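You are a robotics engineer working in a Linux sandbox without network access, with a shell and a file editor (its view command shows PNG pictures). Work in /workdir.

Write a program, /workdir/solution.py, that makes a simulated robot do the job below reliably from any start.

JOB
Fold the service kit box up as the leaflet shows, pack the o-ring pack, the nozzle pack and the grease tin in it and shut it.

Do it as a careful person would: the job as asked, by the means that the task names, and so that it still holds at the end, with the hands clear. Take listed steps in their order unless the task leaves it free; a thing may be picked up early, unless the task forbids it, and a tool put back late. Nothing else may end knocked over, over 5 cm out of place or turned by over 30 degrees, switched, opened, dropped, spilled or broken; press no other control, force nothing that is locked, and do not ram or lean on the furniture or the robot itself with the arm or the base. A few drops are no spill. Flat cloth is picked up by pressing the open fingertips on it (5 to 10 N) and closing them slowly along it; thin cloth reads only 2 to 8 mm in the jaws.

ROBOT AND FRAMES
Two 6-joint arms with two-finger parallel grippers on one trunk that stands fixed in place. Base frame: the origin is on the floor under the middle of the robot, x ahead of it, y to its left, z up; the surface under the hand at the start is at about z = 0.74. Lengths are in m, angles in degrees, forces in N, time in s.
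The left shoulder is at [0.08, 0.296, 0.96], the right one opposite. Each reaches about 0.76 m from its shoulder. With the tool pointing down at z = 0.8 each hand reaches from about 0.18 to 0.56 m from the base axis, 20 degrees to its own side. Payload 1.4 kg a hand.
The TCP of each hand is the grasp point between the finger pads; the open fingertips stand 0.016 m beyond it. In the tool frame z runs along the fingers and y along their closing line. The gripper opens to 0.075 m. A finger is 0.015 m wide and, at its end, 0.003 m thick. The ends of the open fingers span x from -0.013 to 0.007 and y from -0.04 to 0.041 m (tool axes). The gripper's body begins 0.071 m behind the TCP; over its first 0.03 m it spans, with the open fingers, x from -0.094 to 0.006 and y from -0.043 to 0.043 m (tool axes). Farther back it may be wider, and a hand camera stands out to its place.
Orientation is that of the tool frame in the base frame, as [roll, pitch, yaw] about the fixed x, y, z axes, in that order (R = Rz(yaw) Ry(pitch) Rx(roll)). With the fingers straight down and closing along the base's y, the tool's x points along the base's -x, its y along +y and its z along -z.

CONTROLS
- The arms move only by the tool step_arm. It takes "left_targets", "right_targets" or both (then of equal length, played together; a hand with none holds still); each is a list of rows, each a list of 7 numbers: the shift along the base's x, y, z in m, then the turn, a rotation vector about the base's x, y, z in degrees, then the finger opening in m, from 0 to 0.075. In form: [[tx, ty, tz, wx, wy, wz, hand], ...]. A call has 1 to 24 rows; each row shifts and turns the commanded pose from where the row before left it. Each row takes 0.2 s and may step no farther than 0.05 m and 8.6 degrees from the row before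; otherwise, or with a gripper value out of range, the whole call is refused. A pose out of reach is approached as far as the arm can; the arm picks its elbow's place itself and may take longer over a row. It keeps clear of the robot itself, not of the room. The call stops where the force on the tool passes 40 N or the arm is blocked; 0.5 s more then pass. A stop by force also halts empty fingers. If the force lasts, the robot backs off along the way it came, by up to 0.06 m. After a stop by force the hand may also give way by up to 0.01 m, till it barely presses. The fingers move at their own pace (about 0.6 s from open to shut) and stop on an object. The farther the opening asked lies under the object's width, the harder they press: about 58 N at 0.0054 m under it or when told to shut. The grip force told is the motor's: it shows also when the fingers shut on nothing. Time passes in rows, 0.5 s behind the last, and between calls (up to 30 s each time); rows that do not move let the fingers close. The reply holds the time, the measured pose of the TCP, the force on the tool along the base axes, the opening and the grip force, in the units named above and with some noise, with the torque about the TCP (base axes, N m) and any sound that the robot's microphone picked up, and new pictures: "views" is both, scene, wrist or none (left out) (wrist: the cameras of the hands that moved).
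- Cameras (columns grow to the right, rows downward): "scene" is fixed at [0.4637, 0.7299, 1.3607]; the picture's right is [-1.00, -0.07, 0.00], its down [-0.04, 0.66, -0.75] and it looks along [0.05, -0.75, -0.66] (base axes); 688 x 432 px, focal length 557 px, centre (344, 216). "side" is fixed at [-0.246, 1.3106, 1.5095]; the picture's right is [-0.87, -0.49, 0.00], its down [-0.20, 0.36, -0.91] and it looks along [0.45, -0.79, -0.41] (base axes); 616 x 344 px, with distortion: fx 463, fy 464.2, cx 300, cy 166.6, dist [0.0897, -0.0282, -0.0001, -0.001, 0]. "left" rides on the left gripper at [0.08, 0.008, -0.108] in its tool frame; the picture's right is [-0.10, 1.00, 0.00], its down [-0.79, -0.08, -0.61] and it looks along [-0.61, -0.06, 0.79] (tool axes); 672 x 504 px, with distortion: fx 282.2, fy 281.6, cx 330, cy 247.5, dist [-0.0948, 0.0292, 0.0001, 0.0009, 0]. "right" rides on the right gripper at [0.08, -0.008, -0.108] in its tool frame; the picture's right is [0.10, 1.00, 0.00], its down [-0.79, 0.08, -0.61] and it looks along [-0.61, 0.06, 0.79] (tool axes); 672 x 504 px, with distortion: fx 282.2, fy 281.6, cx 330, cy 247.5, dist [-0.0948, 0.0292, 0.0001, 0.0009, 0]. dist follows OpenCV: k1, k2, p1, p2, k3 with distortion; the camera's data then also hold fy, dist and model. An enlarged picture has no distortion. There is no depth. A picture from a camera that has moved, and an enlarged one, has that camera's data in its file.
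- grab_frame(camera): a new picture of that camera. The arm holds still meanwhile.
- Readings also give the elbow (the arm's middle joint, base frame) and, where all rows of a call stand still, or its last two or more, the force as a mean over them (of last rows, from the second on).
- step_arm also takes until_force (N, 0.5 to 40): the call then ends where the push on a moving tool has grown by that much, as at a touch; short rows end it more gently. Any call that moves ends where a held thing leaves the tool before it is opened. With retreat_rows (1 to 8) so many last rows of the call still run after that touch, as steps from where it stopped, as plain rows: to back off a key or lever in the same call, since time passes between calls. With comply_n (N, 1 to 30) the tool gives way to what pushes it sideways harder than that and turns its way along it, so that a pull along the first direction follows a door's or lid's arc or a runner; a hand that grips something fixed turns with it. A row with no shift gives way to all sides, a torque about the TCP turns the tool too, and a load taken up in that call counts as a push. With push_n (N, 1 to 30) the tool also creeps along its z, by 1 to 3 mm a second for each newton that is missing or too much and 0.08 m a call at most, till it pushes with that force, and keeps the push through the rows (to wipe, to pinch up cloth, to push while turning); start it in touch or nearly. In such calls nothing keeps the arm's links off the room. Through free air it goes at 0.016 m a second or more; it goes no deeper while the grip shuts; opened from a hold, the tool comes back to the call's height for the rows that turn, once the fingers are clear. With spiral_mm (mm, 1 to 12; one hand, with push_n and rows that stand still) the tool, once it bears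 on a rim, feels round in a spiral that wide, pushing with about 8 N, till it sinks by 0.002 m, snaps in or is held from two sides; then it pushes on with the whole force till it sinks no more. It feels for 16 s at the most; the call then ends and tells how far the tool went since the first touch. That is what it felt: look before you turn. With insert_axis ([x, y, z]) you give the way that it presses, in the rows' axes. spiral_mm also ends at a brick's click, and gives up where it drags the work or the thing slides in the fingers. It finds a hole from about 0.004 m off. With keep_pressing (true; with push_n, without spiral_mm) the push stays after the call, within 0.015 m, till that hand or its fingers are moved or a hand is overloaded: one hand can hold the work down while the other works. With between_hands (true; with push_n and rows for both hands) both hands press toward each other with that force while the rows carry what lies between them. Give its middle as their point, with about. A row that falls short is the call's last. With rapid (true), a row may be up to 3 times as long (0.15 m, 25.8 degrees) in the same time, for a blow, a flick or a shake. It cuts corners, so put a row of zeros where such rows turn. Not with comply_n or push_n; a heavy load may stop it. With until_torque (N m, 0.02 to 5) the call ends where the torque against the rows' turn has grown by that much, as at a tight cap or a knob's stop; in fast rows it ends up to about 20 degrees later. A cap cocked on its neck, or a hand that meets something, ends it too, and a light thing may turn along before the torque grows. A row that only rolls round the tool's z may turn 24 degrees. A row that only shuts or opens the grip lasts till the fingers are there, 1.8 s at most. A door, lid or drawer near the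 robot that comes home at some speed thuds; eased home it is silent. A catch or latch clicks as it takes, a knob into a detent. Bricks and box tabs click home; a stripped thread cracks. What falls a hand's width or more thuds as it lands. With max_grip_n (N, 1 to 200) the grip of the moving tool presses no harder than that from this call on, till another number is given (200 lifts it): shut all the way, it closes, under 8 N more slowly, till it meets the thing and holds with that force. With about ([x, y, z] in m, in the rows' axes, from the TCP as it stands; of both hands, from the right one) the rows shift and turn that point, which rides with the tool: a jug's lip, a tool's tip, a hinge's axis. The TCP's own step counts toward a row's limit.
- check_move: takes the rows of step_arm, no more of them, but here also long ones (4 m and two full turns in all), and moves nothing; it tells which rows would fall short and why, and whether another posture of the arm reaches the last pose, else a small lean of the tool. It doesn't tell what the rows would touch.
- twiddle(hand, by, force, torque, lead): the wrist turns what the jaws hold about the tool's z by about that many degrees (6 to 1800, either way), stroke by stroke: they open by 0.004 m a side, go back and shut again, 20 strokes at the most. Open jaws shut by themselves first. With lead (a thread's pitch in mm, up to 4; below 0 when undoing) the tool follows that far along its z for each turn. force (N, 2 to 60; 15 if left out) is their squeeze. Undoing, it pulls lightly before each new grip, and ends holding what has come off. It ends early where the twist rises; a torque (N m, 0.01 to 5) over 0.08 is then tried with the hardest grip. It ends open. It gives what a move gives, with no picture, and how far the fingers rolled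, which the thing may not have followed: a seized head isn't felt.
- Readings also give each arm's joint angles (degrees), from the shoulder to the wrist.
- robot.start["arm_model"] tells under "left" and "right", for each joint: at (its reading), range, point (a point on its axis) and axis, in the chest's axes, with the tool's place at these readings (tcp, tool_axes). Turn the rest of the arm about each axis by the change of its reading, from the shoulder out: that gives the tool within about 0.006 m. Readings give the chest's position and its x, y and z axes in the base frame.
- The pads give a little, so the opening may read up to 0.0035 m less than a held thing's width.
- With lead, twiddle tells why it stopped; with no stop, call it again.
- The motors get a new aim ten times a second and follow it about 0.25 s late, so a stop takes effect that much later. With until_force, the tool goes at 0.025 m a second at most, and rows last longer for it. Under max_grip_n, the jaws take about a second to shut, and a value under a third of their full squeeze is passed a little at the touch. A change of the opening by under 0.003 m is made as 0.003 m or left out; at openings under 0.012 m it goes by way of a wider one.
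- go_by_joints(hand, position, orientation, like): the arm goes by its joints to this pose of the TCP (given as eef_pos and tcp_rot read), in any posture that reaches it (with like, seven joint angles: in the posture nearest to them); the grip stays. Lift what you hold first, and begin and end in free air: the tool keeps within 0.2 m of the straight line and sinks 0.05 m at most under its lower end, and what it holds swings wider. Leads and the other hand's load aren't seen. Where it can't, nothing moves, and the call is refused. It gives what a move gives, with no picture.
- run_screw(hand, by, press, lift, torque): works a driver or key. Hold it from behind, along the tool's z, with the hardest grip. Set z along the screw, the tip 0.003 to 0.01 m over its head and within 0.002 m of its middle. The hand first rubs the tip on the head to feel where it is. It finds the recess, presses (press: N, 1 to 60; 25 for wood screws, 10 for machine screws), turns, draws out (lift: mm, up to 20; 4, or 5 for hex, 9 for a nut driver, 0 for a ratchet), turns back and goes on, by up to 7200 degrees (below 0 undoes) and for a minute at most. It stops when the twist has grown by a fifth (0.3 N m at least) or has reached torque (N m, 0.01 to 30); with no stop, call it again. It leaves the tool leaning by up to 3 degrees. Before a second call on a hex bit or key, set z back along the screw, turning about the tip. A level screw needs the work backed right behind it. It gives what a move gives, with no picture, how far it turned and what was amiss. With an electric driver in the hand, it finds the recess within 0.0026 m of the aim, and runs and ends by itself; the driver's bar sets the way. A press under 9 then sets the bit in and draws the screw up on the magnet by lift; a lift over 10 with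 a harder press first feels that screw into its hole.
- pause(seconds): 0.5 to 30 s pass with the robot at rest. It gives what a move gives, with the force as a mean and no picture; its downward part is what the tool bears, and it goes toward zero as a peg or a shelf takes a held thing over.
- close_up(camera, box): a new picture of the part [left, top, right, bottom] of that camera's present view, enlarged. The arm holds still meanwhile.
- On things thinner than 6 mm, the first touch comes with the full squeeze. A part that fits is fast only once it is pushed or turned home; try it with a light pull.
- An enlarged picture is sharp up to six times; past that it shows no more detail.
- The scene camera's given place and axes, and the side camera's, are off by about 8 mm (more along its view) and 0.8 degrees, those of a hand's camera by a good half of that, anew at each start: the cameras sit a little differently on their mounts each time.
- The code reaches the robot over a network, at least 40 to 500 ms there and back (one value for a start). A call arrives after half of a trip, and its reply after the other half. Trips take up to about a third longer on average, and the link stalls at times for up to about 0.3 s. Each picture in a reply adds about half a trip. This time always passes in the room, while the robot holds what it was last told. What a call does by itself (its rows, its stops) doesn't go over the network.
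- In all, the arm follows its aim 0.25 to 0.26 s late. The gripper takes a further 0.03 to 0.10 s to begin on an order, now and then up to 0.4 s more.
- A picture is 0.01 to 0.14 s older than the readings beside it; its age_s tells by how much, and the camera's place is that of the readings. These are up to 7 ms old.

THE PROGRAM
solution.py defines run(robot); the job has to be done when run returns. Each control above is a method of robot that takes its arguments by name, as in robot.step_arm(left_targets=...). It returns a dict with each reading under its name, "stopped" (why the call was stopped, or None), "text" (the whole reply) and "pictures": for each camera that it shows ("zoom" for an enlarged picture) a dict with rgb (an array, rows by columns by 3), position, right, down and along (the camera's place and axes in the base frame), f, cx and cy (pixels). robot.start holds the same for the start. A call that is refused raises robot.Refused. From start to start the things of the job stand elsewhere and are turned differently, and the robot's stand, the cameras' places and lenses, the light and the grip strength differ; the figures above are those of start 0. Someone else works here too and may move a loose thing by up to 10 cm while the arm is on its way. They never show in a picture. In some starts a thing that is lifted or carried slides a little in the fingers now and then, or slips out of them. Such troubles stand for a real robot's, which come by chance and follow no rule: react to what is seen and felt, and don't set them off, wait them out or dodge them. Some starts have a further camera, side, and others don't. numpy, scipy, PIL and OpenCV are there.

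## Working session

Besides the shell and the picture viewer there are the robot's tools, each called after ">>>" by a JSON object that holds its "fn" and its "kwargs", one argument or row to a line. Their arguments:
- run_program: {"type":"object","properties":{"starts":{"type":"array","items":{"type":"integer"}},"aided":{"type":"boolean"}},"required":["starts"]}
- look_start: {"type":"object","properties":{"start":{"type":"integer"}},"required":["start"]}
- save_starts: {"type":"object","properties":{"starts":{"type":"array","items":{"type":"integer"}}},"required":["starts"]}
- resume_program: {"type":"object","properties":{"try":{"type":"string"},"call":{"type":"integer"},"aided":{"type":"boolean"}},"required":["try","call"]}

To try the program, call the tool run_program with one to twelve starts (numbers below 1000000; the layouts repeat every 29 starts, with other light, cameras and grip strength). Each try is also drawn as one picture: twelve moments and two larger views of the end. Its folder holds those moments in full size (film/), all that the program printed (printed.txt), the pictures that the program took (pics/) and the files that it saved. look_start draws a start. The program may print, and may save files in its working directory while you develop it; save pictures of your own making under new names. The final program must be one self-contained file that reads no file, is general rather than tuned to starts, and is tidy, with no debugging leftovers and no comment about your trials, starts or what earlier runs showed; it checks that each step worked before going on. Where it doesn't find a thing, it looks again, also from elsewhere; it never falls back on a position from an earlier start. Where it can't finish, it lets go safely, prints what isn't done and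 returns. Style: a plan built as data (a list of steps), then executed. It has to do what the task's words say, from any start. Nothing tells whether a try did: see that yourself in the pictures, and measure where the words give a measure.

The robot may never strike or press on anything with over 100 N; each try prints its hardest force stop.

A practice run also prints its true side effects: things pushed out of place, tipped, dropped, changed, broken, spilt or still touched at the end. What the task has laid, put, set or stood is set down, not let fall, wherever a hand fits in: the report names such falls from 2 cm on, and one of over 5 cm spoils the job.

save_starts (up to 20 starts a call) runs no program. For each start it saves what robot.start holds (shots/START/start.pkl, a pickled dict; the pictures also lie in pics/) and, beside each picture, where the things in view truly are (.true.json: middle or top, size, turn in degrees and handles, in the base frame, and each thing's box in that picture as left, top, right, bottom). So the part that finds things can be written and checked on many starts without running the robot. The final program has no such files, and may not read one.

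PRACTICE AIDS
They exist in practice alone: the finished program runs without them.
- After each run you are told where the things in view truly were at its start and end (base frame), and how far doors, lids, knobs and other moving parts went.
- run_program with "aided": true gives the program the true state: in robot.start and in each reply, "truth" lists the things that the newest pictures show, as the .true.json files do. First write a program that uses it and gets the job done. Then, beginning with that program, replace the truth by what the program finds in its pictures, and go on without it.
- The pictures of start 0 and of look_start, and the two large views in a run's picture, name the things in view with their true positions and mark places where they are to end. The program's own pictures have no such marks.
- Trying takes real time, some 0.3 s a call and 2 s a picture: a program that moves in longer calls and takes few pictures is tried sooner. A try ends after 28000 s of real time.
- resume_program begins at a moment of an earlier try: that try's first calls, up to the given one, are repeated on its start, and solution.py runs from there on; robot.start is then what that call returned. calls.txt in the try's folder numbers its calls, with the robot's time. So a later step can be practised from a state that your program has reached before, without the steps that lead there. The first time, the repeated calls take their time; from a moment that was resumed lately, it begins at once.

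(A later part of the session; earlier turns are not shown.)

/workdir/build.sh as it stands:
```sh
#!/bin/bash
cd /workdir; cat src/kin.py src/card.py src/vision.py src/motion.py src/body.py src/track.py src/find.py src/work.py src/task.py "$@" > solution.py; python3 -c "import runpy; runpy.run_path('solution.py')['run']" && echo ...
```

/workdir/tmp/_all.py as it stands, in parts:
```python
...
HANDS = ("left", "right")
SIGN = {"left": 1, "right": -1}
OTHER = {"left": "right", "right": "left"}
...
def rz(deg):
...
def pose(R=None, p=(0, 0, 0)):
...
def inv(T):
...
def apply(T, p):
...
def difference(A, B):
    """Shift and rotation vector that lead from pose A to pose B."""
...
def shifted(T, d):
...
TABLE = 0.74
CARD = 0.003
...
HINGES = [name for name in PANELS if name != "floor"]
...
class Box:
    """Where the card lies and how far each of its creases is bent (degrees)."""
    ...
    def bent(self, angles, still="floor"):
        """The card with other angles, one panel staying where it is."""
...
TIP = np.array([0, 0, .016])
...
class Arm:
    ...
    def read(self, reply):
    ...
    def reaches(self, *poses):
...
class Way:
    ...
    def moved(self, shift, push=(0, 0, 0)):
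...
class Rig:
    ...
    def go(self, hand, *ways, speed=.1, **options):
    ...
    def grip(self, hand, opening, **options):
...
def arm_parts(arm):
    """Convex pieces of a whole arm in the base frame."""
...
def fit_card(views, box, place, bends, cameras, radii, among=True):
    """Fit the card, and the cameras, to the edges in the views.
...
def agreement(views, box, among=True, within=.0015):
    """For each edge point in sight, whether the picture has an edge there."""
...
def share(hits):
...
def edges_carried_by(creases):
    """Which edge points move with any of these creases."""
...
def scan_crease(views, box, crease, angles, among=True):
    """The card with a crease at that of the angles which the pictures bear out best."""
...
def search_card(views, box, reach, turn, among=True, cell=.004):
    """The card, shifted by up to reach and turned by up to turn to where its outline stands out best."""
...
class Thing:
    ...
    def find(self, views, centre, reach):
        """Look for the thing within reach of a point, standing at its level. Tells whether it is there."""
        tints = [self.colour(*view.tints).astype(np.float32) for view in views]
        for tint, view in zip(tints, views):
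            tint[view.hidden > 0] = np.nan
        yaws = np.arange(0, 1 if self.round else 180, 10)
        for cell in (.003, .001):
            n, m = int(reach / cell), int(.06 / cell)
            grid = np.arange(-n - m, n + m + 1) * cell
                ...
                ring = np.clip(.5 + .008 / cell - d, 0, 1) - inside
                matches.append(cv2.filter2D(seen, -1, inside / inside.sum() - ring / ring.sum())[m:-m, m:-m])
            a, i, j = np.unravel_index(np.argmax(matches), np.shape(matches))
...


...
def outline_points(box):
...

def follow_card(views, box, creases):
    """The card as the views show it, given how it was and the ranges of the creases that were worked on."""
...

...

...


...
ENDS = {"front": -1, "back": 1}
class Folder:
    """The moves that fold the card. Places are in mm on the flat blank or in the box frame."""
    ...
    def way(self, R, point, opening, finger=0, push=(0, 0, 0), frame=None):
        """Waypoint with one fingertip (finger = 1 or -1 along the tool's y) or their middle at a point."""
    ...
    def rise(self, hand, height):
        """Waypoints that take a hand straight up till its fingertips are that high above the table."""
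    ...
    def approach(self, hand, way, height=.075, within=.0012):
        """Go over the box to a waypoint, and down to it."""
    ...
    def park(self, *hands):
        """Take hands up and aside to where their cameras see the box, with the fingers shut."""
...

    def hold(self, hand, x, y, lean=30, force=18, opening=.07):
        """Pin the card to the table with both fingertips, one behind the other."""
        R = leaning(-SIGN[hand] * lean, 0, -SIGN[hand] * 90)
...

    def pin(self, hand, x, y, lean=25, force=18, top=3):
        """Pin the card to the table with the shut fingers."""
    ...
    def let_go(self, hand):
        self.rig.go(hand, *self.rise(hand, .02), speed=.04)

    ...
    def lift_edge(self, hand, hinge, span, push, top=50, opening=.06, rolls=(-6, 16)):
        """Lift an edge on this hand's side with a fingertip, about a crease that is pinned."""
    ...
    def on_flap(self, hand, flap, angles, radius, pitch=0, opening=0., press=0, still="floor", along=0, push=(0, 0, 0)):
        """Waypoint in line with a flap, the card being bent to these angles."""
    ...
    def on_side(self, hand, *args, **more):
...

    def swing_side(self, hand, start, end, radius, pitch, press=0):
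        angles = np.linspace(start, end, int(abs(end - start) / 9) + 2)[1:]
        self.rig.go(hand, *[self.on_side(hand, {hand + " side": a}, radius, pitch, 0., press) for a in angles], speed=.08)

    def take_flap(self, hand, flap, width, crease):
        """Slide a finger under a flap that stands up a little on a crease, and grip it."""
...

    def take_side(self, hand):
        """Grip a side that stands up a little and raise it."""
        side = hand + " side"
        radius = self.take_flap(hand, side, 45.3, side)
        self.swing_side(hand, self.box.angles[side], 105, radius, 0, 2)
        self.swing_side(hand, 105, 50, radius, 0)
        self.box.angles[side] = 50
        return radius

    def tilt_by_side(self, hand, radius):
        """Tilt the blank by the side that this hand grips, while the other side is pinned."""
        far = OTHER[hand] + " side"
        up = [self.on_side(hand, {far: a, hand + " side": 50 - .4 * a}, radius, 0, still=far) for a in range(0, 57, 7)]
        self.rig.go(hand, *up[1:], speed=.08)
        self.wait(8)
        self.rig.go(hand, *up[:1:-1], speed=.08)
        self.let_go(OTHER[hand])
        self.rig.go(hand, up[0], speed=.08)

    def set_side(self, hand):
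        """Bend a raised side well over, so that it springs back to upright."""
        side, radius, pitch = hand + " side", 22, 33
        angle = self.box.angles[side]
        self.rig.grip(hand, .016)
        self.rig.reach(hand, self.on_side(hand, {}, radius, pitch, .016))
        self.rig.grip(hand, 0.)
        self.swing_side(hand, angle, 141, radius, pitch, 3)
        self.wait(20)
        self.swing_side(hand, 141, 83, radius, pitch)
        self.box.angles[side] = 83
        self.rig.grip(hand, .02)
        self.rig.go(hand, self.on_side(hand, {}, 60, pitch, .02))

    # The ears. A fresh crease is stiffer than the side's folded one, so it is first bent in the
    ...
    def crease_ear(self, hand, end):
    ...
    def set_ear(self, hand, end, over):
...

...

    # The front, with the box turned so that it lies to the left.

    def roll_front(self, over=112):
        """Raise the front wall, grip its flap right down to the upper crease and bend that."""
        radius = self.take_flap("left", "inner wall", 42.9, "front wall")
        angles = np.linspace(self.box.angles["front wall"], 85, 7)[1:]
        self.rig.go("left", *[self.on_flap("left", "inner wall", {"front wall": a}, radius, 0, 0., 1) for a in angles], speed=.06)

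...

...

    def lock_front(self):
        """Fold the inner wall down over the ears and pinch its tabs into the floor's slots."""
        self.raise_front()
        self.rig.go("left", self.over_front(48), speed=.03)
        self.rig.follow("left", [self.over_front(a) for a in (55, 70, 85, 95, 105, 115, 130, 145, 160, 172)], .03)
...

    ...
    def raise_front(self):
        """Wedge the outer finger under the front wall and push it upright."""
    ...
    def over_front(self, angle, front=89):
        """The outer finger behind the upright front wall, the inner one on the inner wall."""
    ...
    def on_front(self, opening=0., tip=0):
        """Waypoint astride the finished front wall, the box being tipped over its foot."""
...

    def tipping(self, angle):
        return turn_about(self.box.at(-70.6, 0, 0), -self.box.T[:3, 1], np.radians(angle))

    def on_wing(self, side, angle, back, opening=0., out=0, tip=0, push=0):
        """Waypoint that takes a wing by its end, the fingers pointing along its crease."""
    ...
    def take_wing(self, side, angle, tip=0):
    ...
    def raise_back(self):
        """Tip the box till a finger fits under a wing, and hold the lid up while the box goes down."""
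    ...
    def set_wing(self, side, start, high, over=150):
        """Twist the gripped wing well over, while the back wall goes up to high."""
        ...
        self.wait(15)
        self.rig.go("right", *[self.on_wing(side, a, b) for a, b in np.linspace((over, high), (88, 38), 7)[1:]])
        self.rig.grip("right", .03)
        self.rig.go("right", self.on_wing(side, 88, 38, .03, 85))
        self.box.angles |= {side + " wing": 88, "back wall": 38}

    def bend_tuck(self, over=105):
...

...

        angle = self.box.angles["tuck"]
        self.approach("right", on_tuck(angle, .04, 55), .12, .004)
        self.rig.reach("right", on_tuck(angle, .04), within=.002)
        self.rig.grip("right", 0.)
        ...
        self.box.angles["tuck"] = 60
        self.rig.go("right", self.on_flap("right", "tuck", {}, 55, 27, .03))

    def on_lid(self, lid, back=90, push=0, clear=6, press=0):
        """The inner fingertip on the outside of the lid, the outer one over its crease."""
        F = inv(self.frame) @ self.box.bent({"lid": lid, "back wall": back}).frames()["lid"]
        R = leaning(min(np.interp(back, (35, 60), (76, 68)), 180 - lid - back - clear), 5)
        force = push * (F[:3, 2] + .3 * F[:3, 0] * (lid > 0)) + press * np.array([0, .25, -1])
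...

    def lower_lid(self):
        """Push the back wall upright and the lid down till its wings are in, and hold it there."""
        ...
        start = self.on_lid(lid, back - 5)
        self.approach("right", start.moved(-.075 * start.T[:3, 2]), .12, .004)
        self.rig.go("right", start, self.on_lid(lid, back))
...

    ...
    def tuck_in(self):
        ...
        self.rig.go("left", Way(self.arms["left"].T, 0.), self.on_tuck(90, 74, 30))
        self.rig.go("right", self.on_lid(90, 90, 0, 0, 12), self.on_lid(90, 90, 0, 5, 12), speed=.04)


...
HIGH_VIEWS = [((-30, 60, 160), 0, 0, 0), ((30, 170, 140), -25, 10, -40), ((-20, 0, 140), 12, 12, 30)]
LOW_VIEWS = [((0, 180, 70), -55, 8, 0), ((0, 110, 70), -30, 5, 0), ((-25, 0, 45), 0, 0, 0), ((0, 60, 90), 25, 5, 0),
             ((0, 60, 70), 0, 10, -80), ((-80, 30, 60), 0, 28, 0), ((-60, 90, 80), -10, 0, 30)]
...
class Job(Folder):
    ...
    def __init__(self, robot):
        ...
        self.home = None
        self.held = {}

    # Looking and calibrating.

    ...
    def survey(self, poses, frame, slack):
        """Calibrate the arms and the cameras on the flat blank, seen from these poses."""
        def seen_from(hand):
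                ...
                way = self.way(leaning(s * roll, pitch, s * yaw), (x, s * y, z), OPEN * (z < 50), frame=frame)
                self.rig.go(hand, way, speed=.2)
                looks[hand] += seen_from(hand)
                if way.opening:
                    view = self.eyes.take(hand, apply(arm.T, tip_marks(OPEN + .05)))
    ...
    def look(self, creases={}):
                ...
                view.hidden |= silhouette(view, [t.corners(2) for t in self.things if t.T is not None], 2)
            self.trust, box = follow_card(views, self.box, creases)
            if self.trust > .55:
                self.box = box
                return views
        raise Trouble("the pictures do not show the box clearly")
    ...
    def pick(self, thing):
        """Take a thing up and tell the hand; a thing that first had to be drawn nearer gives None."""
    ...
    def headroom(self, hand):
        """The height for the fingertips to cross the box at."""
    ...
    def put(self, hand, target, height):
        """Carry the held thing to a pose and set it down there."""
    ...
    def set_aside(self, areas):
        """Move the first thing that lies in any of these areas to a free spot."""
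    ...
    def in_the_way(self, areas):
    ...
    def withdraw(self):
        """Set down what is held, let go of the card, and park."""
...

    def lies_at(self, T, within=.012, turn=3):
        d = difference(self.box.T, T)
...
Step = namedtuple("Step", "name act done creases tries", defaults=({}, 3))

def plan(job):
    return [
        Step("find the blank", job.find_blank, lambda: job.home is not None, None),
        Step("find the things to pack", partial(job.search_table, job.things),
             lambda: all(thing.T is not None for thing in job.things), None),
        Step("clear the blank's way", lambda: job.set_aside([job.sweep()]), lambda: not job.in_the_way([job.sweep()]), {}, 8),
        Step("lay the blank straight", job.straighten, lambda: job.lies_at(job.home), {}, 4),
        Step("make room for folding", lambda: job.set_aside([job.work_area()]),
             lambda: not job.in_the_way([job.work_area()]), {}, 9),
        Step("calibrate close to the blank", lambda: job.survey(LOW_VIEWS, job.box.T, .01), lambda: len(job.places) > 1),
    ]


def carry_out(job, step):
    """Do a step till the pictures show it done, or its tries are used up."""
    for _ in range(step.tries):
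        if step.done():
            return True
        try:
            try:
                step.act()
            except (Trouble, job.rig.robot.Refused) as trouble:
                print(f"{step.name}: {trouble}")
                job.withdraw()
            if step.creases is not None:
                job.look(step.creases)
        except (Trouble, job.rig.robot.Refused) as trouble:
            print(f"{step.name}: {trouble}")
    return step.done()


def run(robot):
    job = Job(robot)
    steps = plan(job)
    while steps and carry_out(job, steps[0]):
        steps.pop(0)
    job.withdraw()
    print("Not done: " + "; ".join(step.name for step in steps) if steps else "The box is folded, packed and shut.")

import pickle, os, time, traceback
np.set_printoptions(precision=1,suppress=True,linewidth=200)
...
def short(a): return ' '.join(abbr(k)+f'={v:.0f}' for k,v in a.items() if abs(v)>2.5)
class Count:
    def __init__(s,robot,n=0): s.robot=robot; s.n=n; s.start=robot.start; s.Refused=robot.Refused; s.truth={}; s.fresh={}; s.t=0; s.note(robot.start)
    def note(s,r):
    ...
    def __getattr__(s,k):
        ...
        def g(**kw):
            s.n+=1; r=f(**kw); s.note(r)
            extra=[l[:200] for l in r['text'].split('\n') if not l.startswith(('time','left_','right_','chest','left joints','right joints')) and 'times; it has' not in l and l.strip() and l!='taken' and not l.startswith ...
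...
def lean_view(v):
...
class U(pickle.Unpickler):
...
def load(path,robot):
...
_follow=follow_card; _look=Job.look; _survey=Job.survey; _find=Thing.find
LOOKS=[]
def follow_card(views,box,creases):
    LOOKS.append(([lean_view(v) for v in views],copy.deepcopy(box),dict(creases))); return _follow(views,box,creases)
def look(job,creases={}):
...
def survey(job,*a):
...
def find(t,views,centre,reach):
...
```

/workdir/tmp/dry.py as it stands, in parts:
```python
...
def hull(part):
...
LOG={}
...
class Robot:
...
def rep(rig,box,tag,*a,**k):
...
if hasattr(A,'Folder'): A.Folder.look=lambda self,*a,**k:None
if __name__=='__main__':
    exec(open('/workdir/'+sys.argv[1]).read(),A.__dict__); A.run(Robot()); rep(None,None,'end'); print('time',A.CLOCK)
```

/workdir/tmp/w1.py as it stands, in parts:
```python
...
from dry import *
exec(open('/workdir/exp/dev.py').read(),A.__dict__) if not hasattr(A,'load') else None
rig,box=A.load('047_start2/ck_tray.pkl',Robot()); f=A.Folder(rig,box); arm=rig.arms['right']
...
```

```bash
cd /workdir; python3 - <<'E'
p='src/find.py'; s=open(p).read()
a=s.index('def follow_card')
s=s[:a]+'''def follow_card(views, box, before, creases):
    """The card as the views show it, and the share of its edges that they bear out.

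    box is what is expected, before the angles that were last seen, and creases the ranges of
    those that were worked on since, from the floor outward.
    """
    place, cameras = [.01, .01, 0, 0, 0, .05], [[.0006] * 3 + [.002] * 3] * len(views)
    starts = [view.T for view in views]
    steady, loose = ~edges_carried_by(creases), dict.fromkeys(HINGES, 3)

    def fit(box, bends, radii, among=True):
        for view, T in zip(views, starts):
            view.T = T
        box = fit_card(views, box, place, bends, cameras, radii, among)
        box.hits = agreement(views, box, among)
        return box

    def scanned(box):
        for k, (crease, (low, high)) in enumerate(creases.items()):
            later = [] if crease == "wall top" else list(creases)[k + 1:]
            box = scan_crease(views, box, crease, np.arange(low, high + 1, 3), ~edges_carried_by(later))
        return box

    def best(boxes):
        return max(boxes, key=lambda box: 2 * box.hits.sum() - len(box.hits))

    placed = [fit(box, loose, [.008, .005, .003, .002], steady)]
    for reach, turn in ((.04, 10), (.14, 40), (.22, 100)):
        if share(best(placed).hits) < .75:
            placed.append(fit(search_card(views, box, reach, turn, steady), loose, [.008, .005, .003, .002], steady))
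    box = best(placed)
    guesses = [box, scanned(box), scanned(box.bent({crease: before[crease] for crease in creases}))] if creases else [box]
    box = best([fit(guess, loose | dict.fromkeys(creases, 8), [.004, .003, .002, .0015]) for guess in guesses])
    return box, share(box.hits)
'''
s=s.replace("inside / inside.sum() - ring / ring.sum()","inside / inside.sum() - 1.6 * ring / ring.sum()")
open(p,'w').write(s)

p='src/work.py'; s=open(p).read()
s=s.replace('force=18, opening=.07):\n        """Pin the card to the table with both','force=18, opening=.07):\n        """Pin the card to the table with both')
a=s.index('    def take_side'); b=s.index('    def tilt_by_side')
s=s[:a]+'''    def take_side(self, hand):
        """Grip a side, and raise it if it hardly stands up. Tells how far from its crease it is held."""
        side = hand + " side"
        if self.box.angles[side] > 35:
            self.approach(hand, self.on_side(hand, {}, 60, 0, .026), within=.003)
            self.rig.reach(hand, self.on_side(hand, {}, 20, 0, .026), speed=.05)
            self.rig.grip(hand, 0.)
            return 20
        radius = self.take_flap(hand, side, 45.3, side)
        self.swing_side(hand, 105, radius, 0, 2)
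        self.swing_side(hand, 50, radius)
        return radius

    def lift_right_side(self):
        self.hold("right", 0, -112, 20)
        self.lift_edge("left", -86.5, 218.3, 6)
        self.let_go("right")
        self.box.angles["right side"] = 10

    def lift_left_side(self):
        radius = self.take_side("right")
        self.swing_side("right", 50, radius)
        self.hold("left", 0, 112, 20)
        self.tilt_by_side("right", radius)
        self.box.angles["left side"] = 12
        self.park("left")
        self.set_side("right")

    def stand_side(self, hand):
        self.take_side(hand)
        self.set_side(hand)

'''+s[b:]
s=s.replace('''    def swing_side(self, hand, start, end, radius, pitch, press=0):
        angles = np.linspace(start, end, int(abs(end - start) / 9) + 2)[1:]
        self.rig.go(hand, *[self.on_side(hand, {hand + " side": a}, radius, pitch, 0., press) for a in angles], speed=.08)
''','''    def swing_side(self, hand, end, radius, pitch=0, press=0):
        start = self.box.angles[hand + " side"]
        angles = np.linspace(start, end, int(abs(end - start) / 9) + 2)[1:]
        self.rig.go(hand, *[self.on_side(hand, {hand + " side": a}, radius, pitch, 0., press) for a in angles], speed=.08)
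        self.box.angles[hand + " side"] = end
''')
s=s.replace('''        side, radius, pitch = hand + " side", 22, 33
        angle = self.box.angles[side]
''','''        radius, pitch = 22, 33
''').replace("self.swing_side(hand, angle, 141, radius, pitch, 3)","self.swing_side(hand, 141, radius, pitch, 3)").replace('''        self.swing_side(hand, 141, 83, radius, pitch)
        self.box.angles[side] = 83
''','''        self.swing_side(hand, 83, radius, pitch)
''')
s=s.replace('''    # The front, with the box turned so that it lies to the left.

''','''    def fold_ear(self, hand, end):
        angle = self.box.angles[f"{hand} {end} ear"]
        self.hold(OTHER[hand], 60 if end == "front" else -12, -55 * SIGN[hand], opening=.06)
        if angle < 22:
            self.crease_ear(hand, end)
        self.set_ear(hand, end, 155 if angle < 55 else 165)
        self.rig.go(hand, *self.rise(hand, .1))
        self.let_go(OTHER[hand])

    # The front, with the box turned so that it lies to the left.

    def turn_box(self, target):
        radius = self.take_side("left")
        self.swing_side("left", 100, radius)
        self.carry("left", target)
        self.rig.grip("left", .026)
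        self.box.angles["left side"] = 84

    def lift_front(self):
        self.pin("right", 0, 0)
        self.lift_edge("left", 69.1, 94.7, 9)
        self.box.angles["front wall"] = 13

''')
s=s.replace('''        radius = self.take_flap("left", "inner wall", 42.9, "front wall")
''','''        self.pin("right", 0, -25, 35)
        radius = self.take_flap("left", "inner wall", 42.9, "front wall")
''')
s=s.replace('''        self.raise_front()
        self.rig.go("left", self.over_front(48)''','''        self.pin("right", 0, -25, 35)
        self.raise_front()
        self.rig.go("left", self.over_front(48)''')
s=s.replace('''    def tipping(self, angle):''','''    def grip_front(self):
        self.approach("left", self.on_front(.035))
        self.rig.grip("left", 0.)

    def shift_tray(self, target):
        self.grip_front()
        self.carry("left", target, .003)
        self.rig.grip("left", .035)

    def tipping(self, angle):''')
s=s.replace('''(88, 38), 7)[1:]])
        self.rig.grip("right", .03)
        self.rig.go("right", self.on_wing(side, 88, 38, .03, 85))
        self.box.angles |= {side + " wing": 88, "back wall": 38}
''','''(88, 35), 7)[1:]])
        self.rig.grip("right", .03)
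        self.rig.go("right", self.on_wing(side, 88, 35, .03, 85))
        self.box.angles |= {side + " wing": 88, "back wall": 33}

    def fold_wing(self, side):
        """The left hand holds the tray while the right one bends a wing."""
        start, high = (18, 76) if side == "left" else (27, 68)
        start = max(start, self.box.angles[side + " wing"])
        self.grip_front()
        if self.box.angles["back wall"] < 20:
            self.raise_back()
        else:
            self.take_wing(side, start)
        self.set_wing(side, start, high)
        self.rig.grip("left", .035)
''')
s=s.replace('''        angle = self.box.angles["tuck"]
        self.approach("right", on_tuck''','''        angle = self.box.angles["tuck"]
        self.grip_front()
        self.approach("right", on_tuck''')
s=s.replace('''        self.rig.go("right", self.on_flap("right", "tuck", {}, 55, 27, .03))
''','''        self.rig.go("right", self.on_flap("right", "tuck", {}, 55, 27, .03))
        self.rig.grip("left", .035)
''')
s=s.replace("180 - lid - back - clear), 5)","180 - lid - back - clear), np.interp(back, (40, 75), (26, 5)))").replace("start.moved(-.075 * start.T[:3, 2])","start.moved(-.055 * start.T[:3, 2])")
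s=s.replace('''        self.rig.go("right", self.on_lid(90, 90, 0, 0, 12), self.on_lid(90, 90, 0, 5, 12), speed=.04)
''','''        self.rig.go("right", self.on_lid(90, 90, 0, 0, 12), self.on_lid(90, 90, 0, 5, 10), speed=.04)
        self.let_go("right")
        self.box.angles |= {"lid": 91, "back wall": 89, "tuck": 86}

    def shut(self):
        self.pin("left", 0, 66, 50, 15, 48)
        self.lower_lid()
        self.tuck_in()
''')
s=s.replace("self.rig.go(hand, *self.rise(hand, .02), speed=.04)","self.rig.go(hand, *self.rise(hand, apply(self.arms[hand].T, TIP)[2] - TABLE + .018), speed=.04)")
open(p,'w').write(s)

p='src/task.py'; s=open(p).read()
s=s.replace('''            self.trust, box = follow_card(views, self.box, creases)
            if self.trust > .55:
                self.box = box
''','''            box, self.trust = follow_card(views, self.box, self.seen, creases)
            if self.trust > .55:
                self.box, self.seen = box, dict(box.angles)
''').replace("        self.held = {}\n","        self.held = {}\n        self.seen = dict.fromkeys(HINGES, 0.)\n")
s=s.replace("((-25, 0, 45), 0, 0, 0), ((0, 60, 90), 25, 5, 0),","((-25, 0, 45), 0, 0, 0), ((-20, 60, 90), 22, 10, 0),")
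s=s.replace('''                self.rig.go(hand, way, speed=.2)
                looks[hand] += seen_from(hand)
''','''                if not arm.reaches(way.T):
                    continue
                self.rig.go(hand, way, speed=.2)
                looks[hand] += seen_from(hand)
''')
s=s.replace('''    def lies_at(self''','''    def pack(self, thing):
        hand = self.pick(thing)
        if hand:
            self.put(hand, self.frame @ pose(None, (*np.divide(thing.berth, 1000), CARD - .001)), self.headroom(hand))

    def turned(self, x, y):
        """A place for the box with its front to the left, no nearer than the table allows."""
        return pose(rz(-90), (max(x, self.home[0, 3] - .03), y, TABLE))

    def lies_at(self''')
a=s.index('def plan(job)'); b=s.index('def carry_out')
s=s[:a]+'''def plan(job):
    def bend(name, act, crease, low, high, creases):
        return Step(name, act, lambda: low <= job.box.angles[crease] <= high, creases)

    def place(name, act, x, y):
        return Step(name, lambda: act(job.turned(x, y)), lambda: job.lies_at(job.turned(x, y), .016, 4))

    def clear(name, area):
        return Step(name, lambda: job.set_aside([area()]), lambda: not job.in_the_way([area()]), {}, 9)

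    front = {"front wall": (0, 96), "wall top": (0, 96)}
    back = {"back wall": (0, 96)}
    return [
        Step("find the blank", job.find_blank, lambda: job.home is not None, None),
        Step("find the things to pack", partial(job.search_table, job.things),
             lambda: all(thing.T is not None for thing in job.things), None),
        clear("clear the blank's way", job.sweep),
        Step("lay the blank straight", job.straighten, lambda: job.lies_at(job.home), {}, 5),
        clear("make room for folding", job.work_area),
        Step("calibrate close to the blank", lambda: job.survey(LOW_VIEWS, job.box.T, .01), lambda: len(job.places) > 1),
        bend("lift the right side", job.lift_right_side, "right side", 6, 110, {"right side": (0, 45)}),
        bend("lift the left side", job.lift_left_side, "left side", 6, 110, {"right side": (0, 111), "left side": (0, 45)}),
        *[bend(f"stand the {hand} side up", partial(job.stand_side, hand), f"{hand} side", 76, 100, {f"{hand} side": (0, 111)})
          for hand in ("right", "left")],
        *[bend(f"fold the {hand} {end} ear in", partial(job.fold_ear, hand, end), f"{hand} {end} ear", 76, 106,
               {f"{hand} {end} ear": (0, 135)}) for hand in HANDS for end in ENDS],
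        place("turn the front to the left", job.turn_box, .385, .045),
        bend("lift the front wall", job.lift_front, "front wall", 7, 100, {"front wall": (0, 60)}),
        bend("bend the front wall's top", job.roll_front, "wall top", 45, 110, front),
        Step("lock the front wall", job.lock_front,
             lambda: job.box.angles["front wall"] > 82 and job.box.angles["wall top"] + job.box.angles["inner wall"] > 168,
             front | {"inner wall": (0, 111)}),
        place("bring the left wing within reach", job.shift_tray, .365, .12),
        bend("raise the back wall and fold the left wing", partial(job.fold_wing, "left"), "left wing", 80, 104,
             back | {"left wing": (0, 120)}),
        place("bring the right wing within reach", job.shift_tray, .40, .14),
        bend("fold the right wing", partial(job.fold_wing, "right"), "right wing", 80, 104, back | {"right wing": (0, 120)}),
        place("bring the tuck within reach", job.shift_tray, .38, .11),
        bend("fold the tuck", job.bend_tuck, "tuck", 48, 95, back | {"tuck": (0, 96)}),
        place("bring the box between the hands", job.shift_tray, .36, .025),
        *[Step(f"pack the {thing.name}", partial(job.pack, thing), partial(job.packed, thing), {}, 7) for thing in job.things],
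        bend("shut the box", job.shut, "lid", 86, 100, back | {"lid": (0, 96), "tuck": (30, 102)}),
    ]


'''+s[b:]
open(p,'w').write(s)
p='exp/dev.py'; s=open(p).read()
s=s.replace("def follow_card(views,box,creases):\n    LOOKS.append(([lean_view(v) for v in views],copy.deepcopy(box),dict(creases))); return _follow(views,box,creases)","def follow_card(views,box,before,creases):\n    LOOKS.append(([lean_view(v) for v in views],copy.deepcopy(box),dict(before),dict(creases))); return _follow(views,box,before,creases)")
s=s.replace("s.n+=1; r=f(**kw); s.note(r)","s.n+=1; t=time.time(); r=f(**kw); s.note(r); c=COST.setdefault(k,[0,0]); c[0]+=1; c[1]+=time.time()-t").replace("class Count:","COST={}\nclass Count:")
s=s.replace("    job.withdraw()\n","    job.withdraw(); print('cost',{k:(n,round(t)) for k,(n,t) in COST.items()})\n")
open(p,'w').write(s)
E
cat > tmp/lib.py <<'E'
import sys,os,glob,json
_src=''.join(open('/workdir/'+f).read() for f in ['src/kin.py','src/card.py','src/vision.py','src/motion.py','src/body.py','src/track.py','src/find.py','src/work.py','src/task.py','exp/dev.py'])
open('/workdir/tmp/_all.py','w').write(_src)
sys.path.insert(0,'/workdir/tmp')
from _all import *
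E
cat > tmp/dry2.py <<'E'
"""Dry run of the folding steps: python dry2.py homex [dx dy dyaw]"""
import dry
from dry import *
SWEEP=[]; STAND=[]
_check=dry.check
def check2(rig):
    _check(rig)
    for a in rig.arms.values():
        parts=arm_parts(a)
        for p in parts[:14]:
            s=hull(p)[1]; SWEEP.append(s[s[:,2]<TABLE+.024])
        s=np.vstack([hull(p)[1] for p in parts]); s=s[(s[:,2]<.875)&(s[:,0]>.33)]
        if len(s): note('stand',s[:,1].min()+.415,a.hand)
        s=np.vstack([hull(p)[1] for p in parts]); s=s[(s[:,2]<.772)]
        if len(s): note('shirt',.32-s[:,1].max(),a.hand)
        s=np.vstack([hull(p)[1] for p in parts]); note('leaf',(.643+(s[:,2]-.74)*.3-s[:,0]).min(),a.hand)
dry.check=check2
def main(hx,dx=0,dy=0,dyaw=0,quiet=False):
    n,job=U(open('/workdir/runs/054_start12/ck_5.pkl','rb')).load(); job.rig.robot=Robot()
    job.home=pose(None,(hx,0,TABLE)); job.box=Box(pose(rz(dyaw),(hx+dx,dy,TABLE)))
    for a in job.arms.values(): a.aim_known=True
    def carry(self,hand,target,lift=.006):
        b0=self.box.T; _carry(self,hand,pose(target[:3,:3]@rz(dyaw),target[:3,3]+[dx,dy,0]),lift); m=pose(None,(.058,0,0)); d=difference(b0@m,self.box.T@m)
        for t in np.linspace(0,1,12): SWEEP.append(outline_points(Box(shifted(b0@m,d*t)@inv(m),self.box.angles)))
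    A.Folder.carry=carry
    for k,step in enumerate(plan(job)):
        if k<6 or step.name.startswith('pack') or step.done(): continue
        t=getattr(A,'CLOCK',0)
        try: step.act(); job.park(*HANDS)
        except Trouble as e: print('TROUBLE',step.name,e,traceback.format_exc().split('\n')[3:7:2]); job.park(*HANDS)
        SWEEP.append(outline_points(job.box))
        if quiet:
            for key in [key for key,(v,w) in LOG.items() if v>(.004 if key[0]=='j' else .004) or key=='table']: del LOG[key]
        if LOG or not quiet: dry.rep(None,None,f'{k} {step.name} {A.CLOCK-t:.0f}s')
    return job
_carry=A.Folder.carry
if __name__=='__main__':
    job=main(*map(float,sys.argv[1:])); print('time',A.CLOCK)
    P=np.vstack(SWEEP); P=P[P[:,2]<TABLE+.024]; h=cv2.convexHull(np.float32(P[:,:2]-job.home[:2,3])*1000)
    print(cv2.approxPolyDP(h,4,True)[:,0].round().tolist())
E
./build.sh exp/dev.py; cd tmp; time python3 dry2.py .36; python3 dry2.py .40
```

```text
built
6 lift the right side 35s arms=23(f-/wrist) joint left=7(4)
7 lift the left side 62s table=20(rightrail)
9 stand the left side up 34s table=20(leftrail)
10 fold the left front ear in 42s arms=15(rail/f+)
11 fold the left back ear in 42s arms=10(rail/f-)
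12 fold the right front ear in 42s arms=15(f-/rail)
13 fold the right back ear in 42s arms=10(f+/rail)
14 turn the front to the left 18s 
15 lift the front wall 27s arms=21(f-/rail)
16 bend the front wall's top 42s shirt=5(left)
17 lock the front wall 41s 
18 bring the left wing within reach 11s 
19 raise the back wall and fold the left wing 33s 
20 bring the right wing within reach 11s 
21 fold the right wing 31s board=17(rightrail) joint right=12(3)
22 bring the tuck within reach 11s 
23 fold the tuck 23s 
24 bring the box between the hands 11s 
28 shut the box 50s table=20(rightrail) board=21(rightcam) joint right=9(4) stand=-14(right)
time 607.4000000000003
[[67.0, 255.0], [27.0, 256.0], [-109.0, 179.0], [-151.0, 135.0], [-178.0, 78.0], [-186.0, 15.0], [-176.0, -50.0], [-69.0, -288.0], [-30.0, -286.0], [168.0, -201.0], [224.0, -156.0], [247.0, -128.0], [280.0, -66.0], [285.0, 32.0], [280.0, 66.0], [128.0, 211.0]]
TROUBLE lift the right side the left hand does not reach [0.4 0.  0.9] ['         ~~~~~~~~^^', '    self.lift_edge("left", -86.5, 218.3, 6)']
6 lift the right side 23s 
7 lift the left side 62s table=20(rightrail) joint right=4(4)
9 stand the left side up 34s table=20(leftrail)
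10 fold the left front ear in 42s arms=15(rail/f+)
11 fold the left back ear in 42s arms=10(rail/f-)
12 fold the right front ear in 42s arms=15(f-/rail)
13 fold the right back ear in 42s arms=10(f+/rail)
14 turn the front to the left 18s 
15 lift the front wall 27s arms=21(f-/rail)
16 bend the front wall's top 42s shirt=5(left)
17 lock the front wall 41s 
18 bring the left wing within reach 11s 
19 raise the back wall and fold the left wing 33s 
20 bring the right wing within reach 11s 
21 fold the right wing 31s board=17(rightrail) joint right=12(3)
22 bring the tuck within reach 11s 
23 fold the tuck 23s 
24 bring the box between the hands 11s 
28 shut the box 50s table=20(rightrail) joint right=11(4) stand=-18(right)
time 595.8000000000002
[[27.0, 255.0], [-13.0, 256.0], [-142.0, 179.0], [-176.0, 135.0], [-196.0, 78.0], [-197.0, 15.0], [-191.0, -17.0], [-99.0, -288.0], [-60.0, -286.0], [94.0, -235.0], [213.0, -156.0], [240.0, -128.0], [280.0, -66.0], [280.0, 66.0], [94.0, 234.0]]
real	1m13.191s
user	1m13.144s
sys	0m0.240s
```

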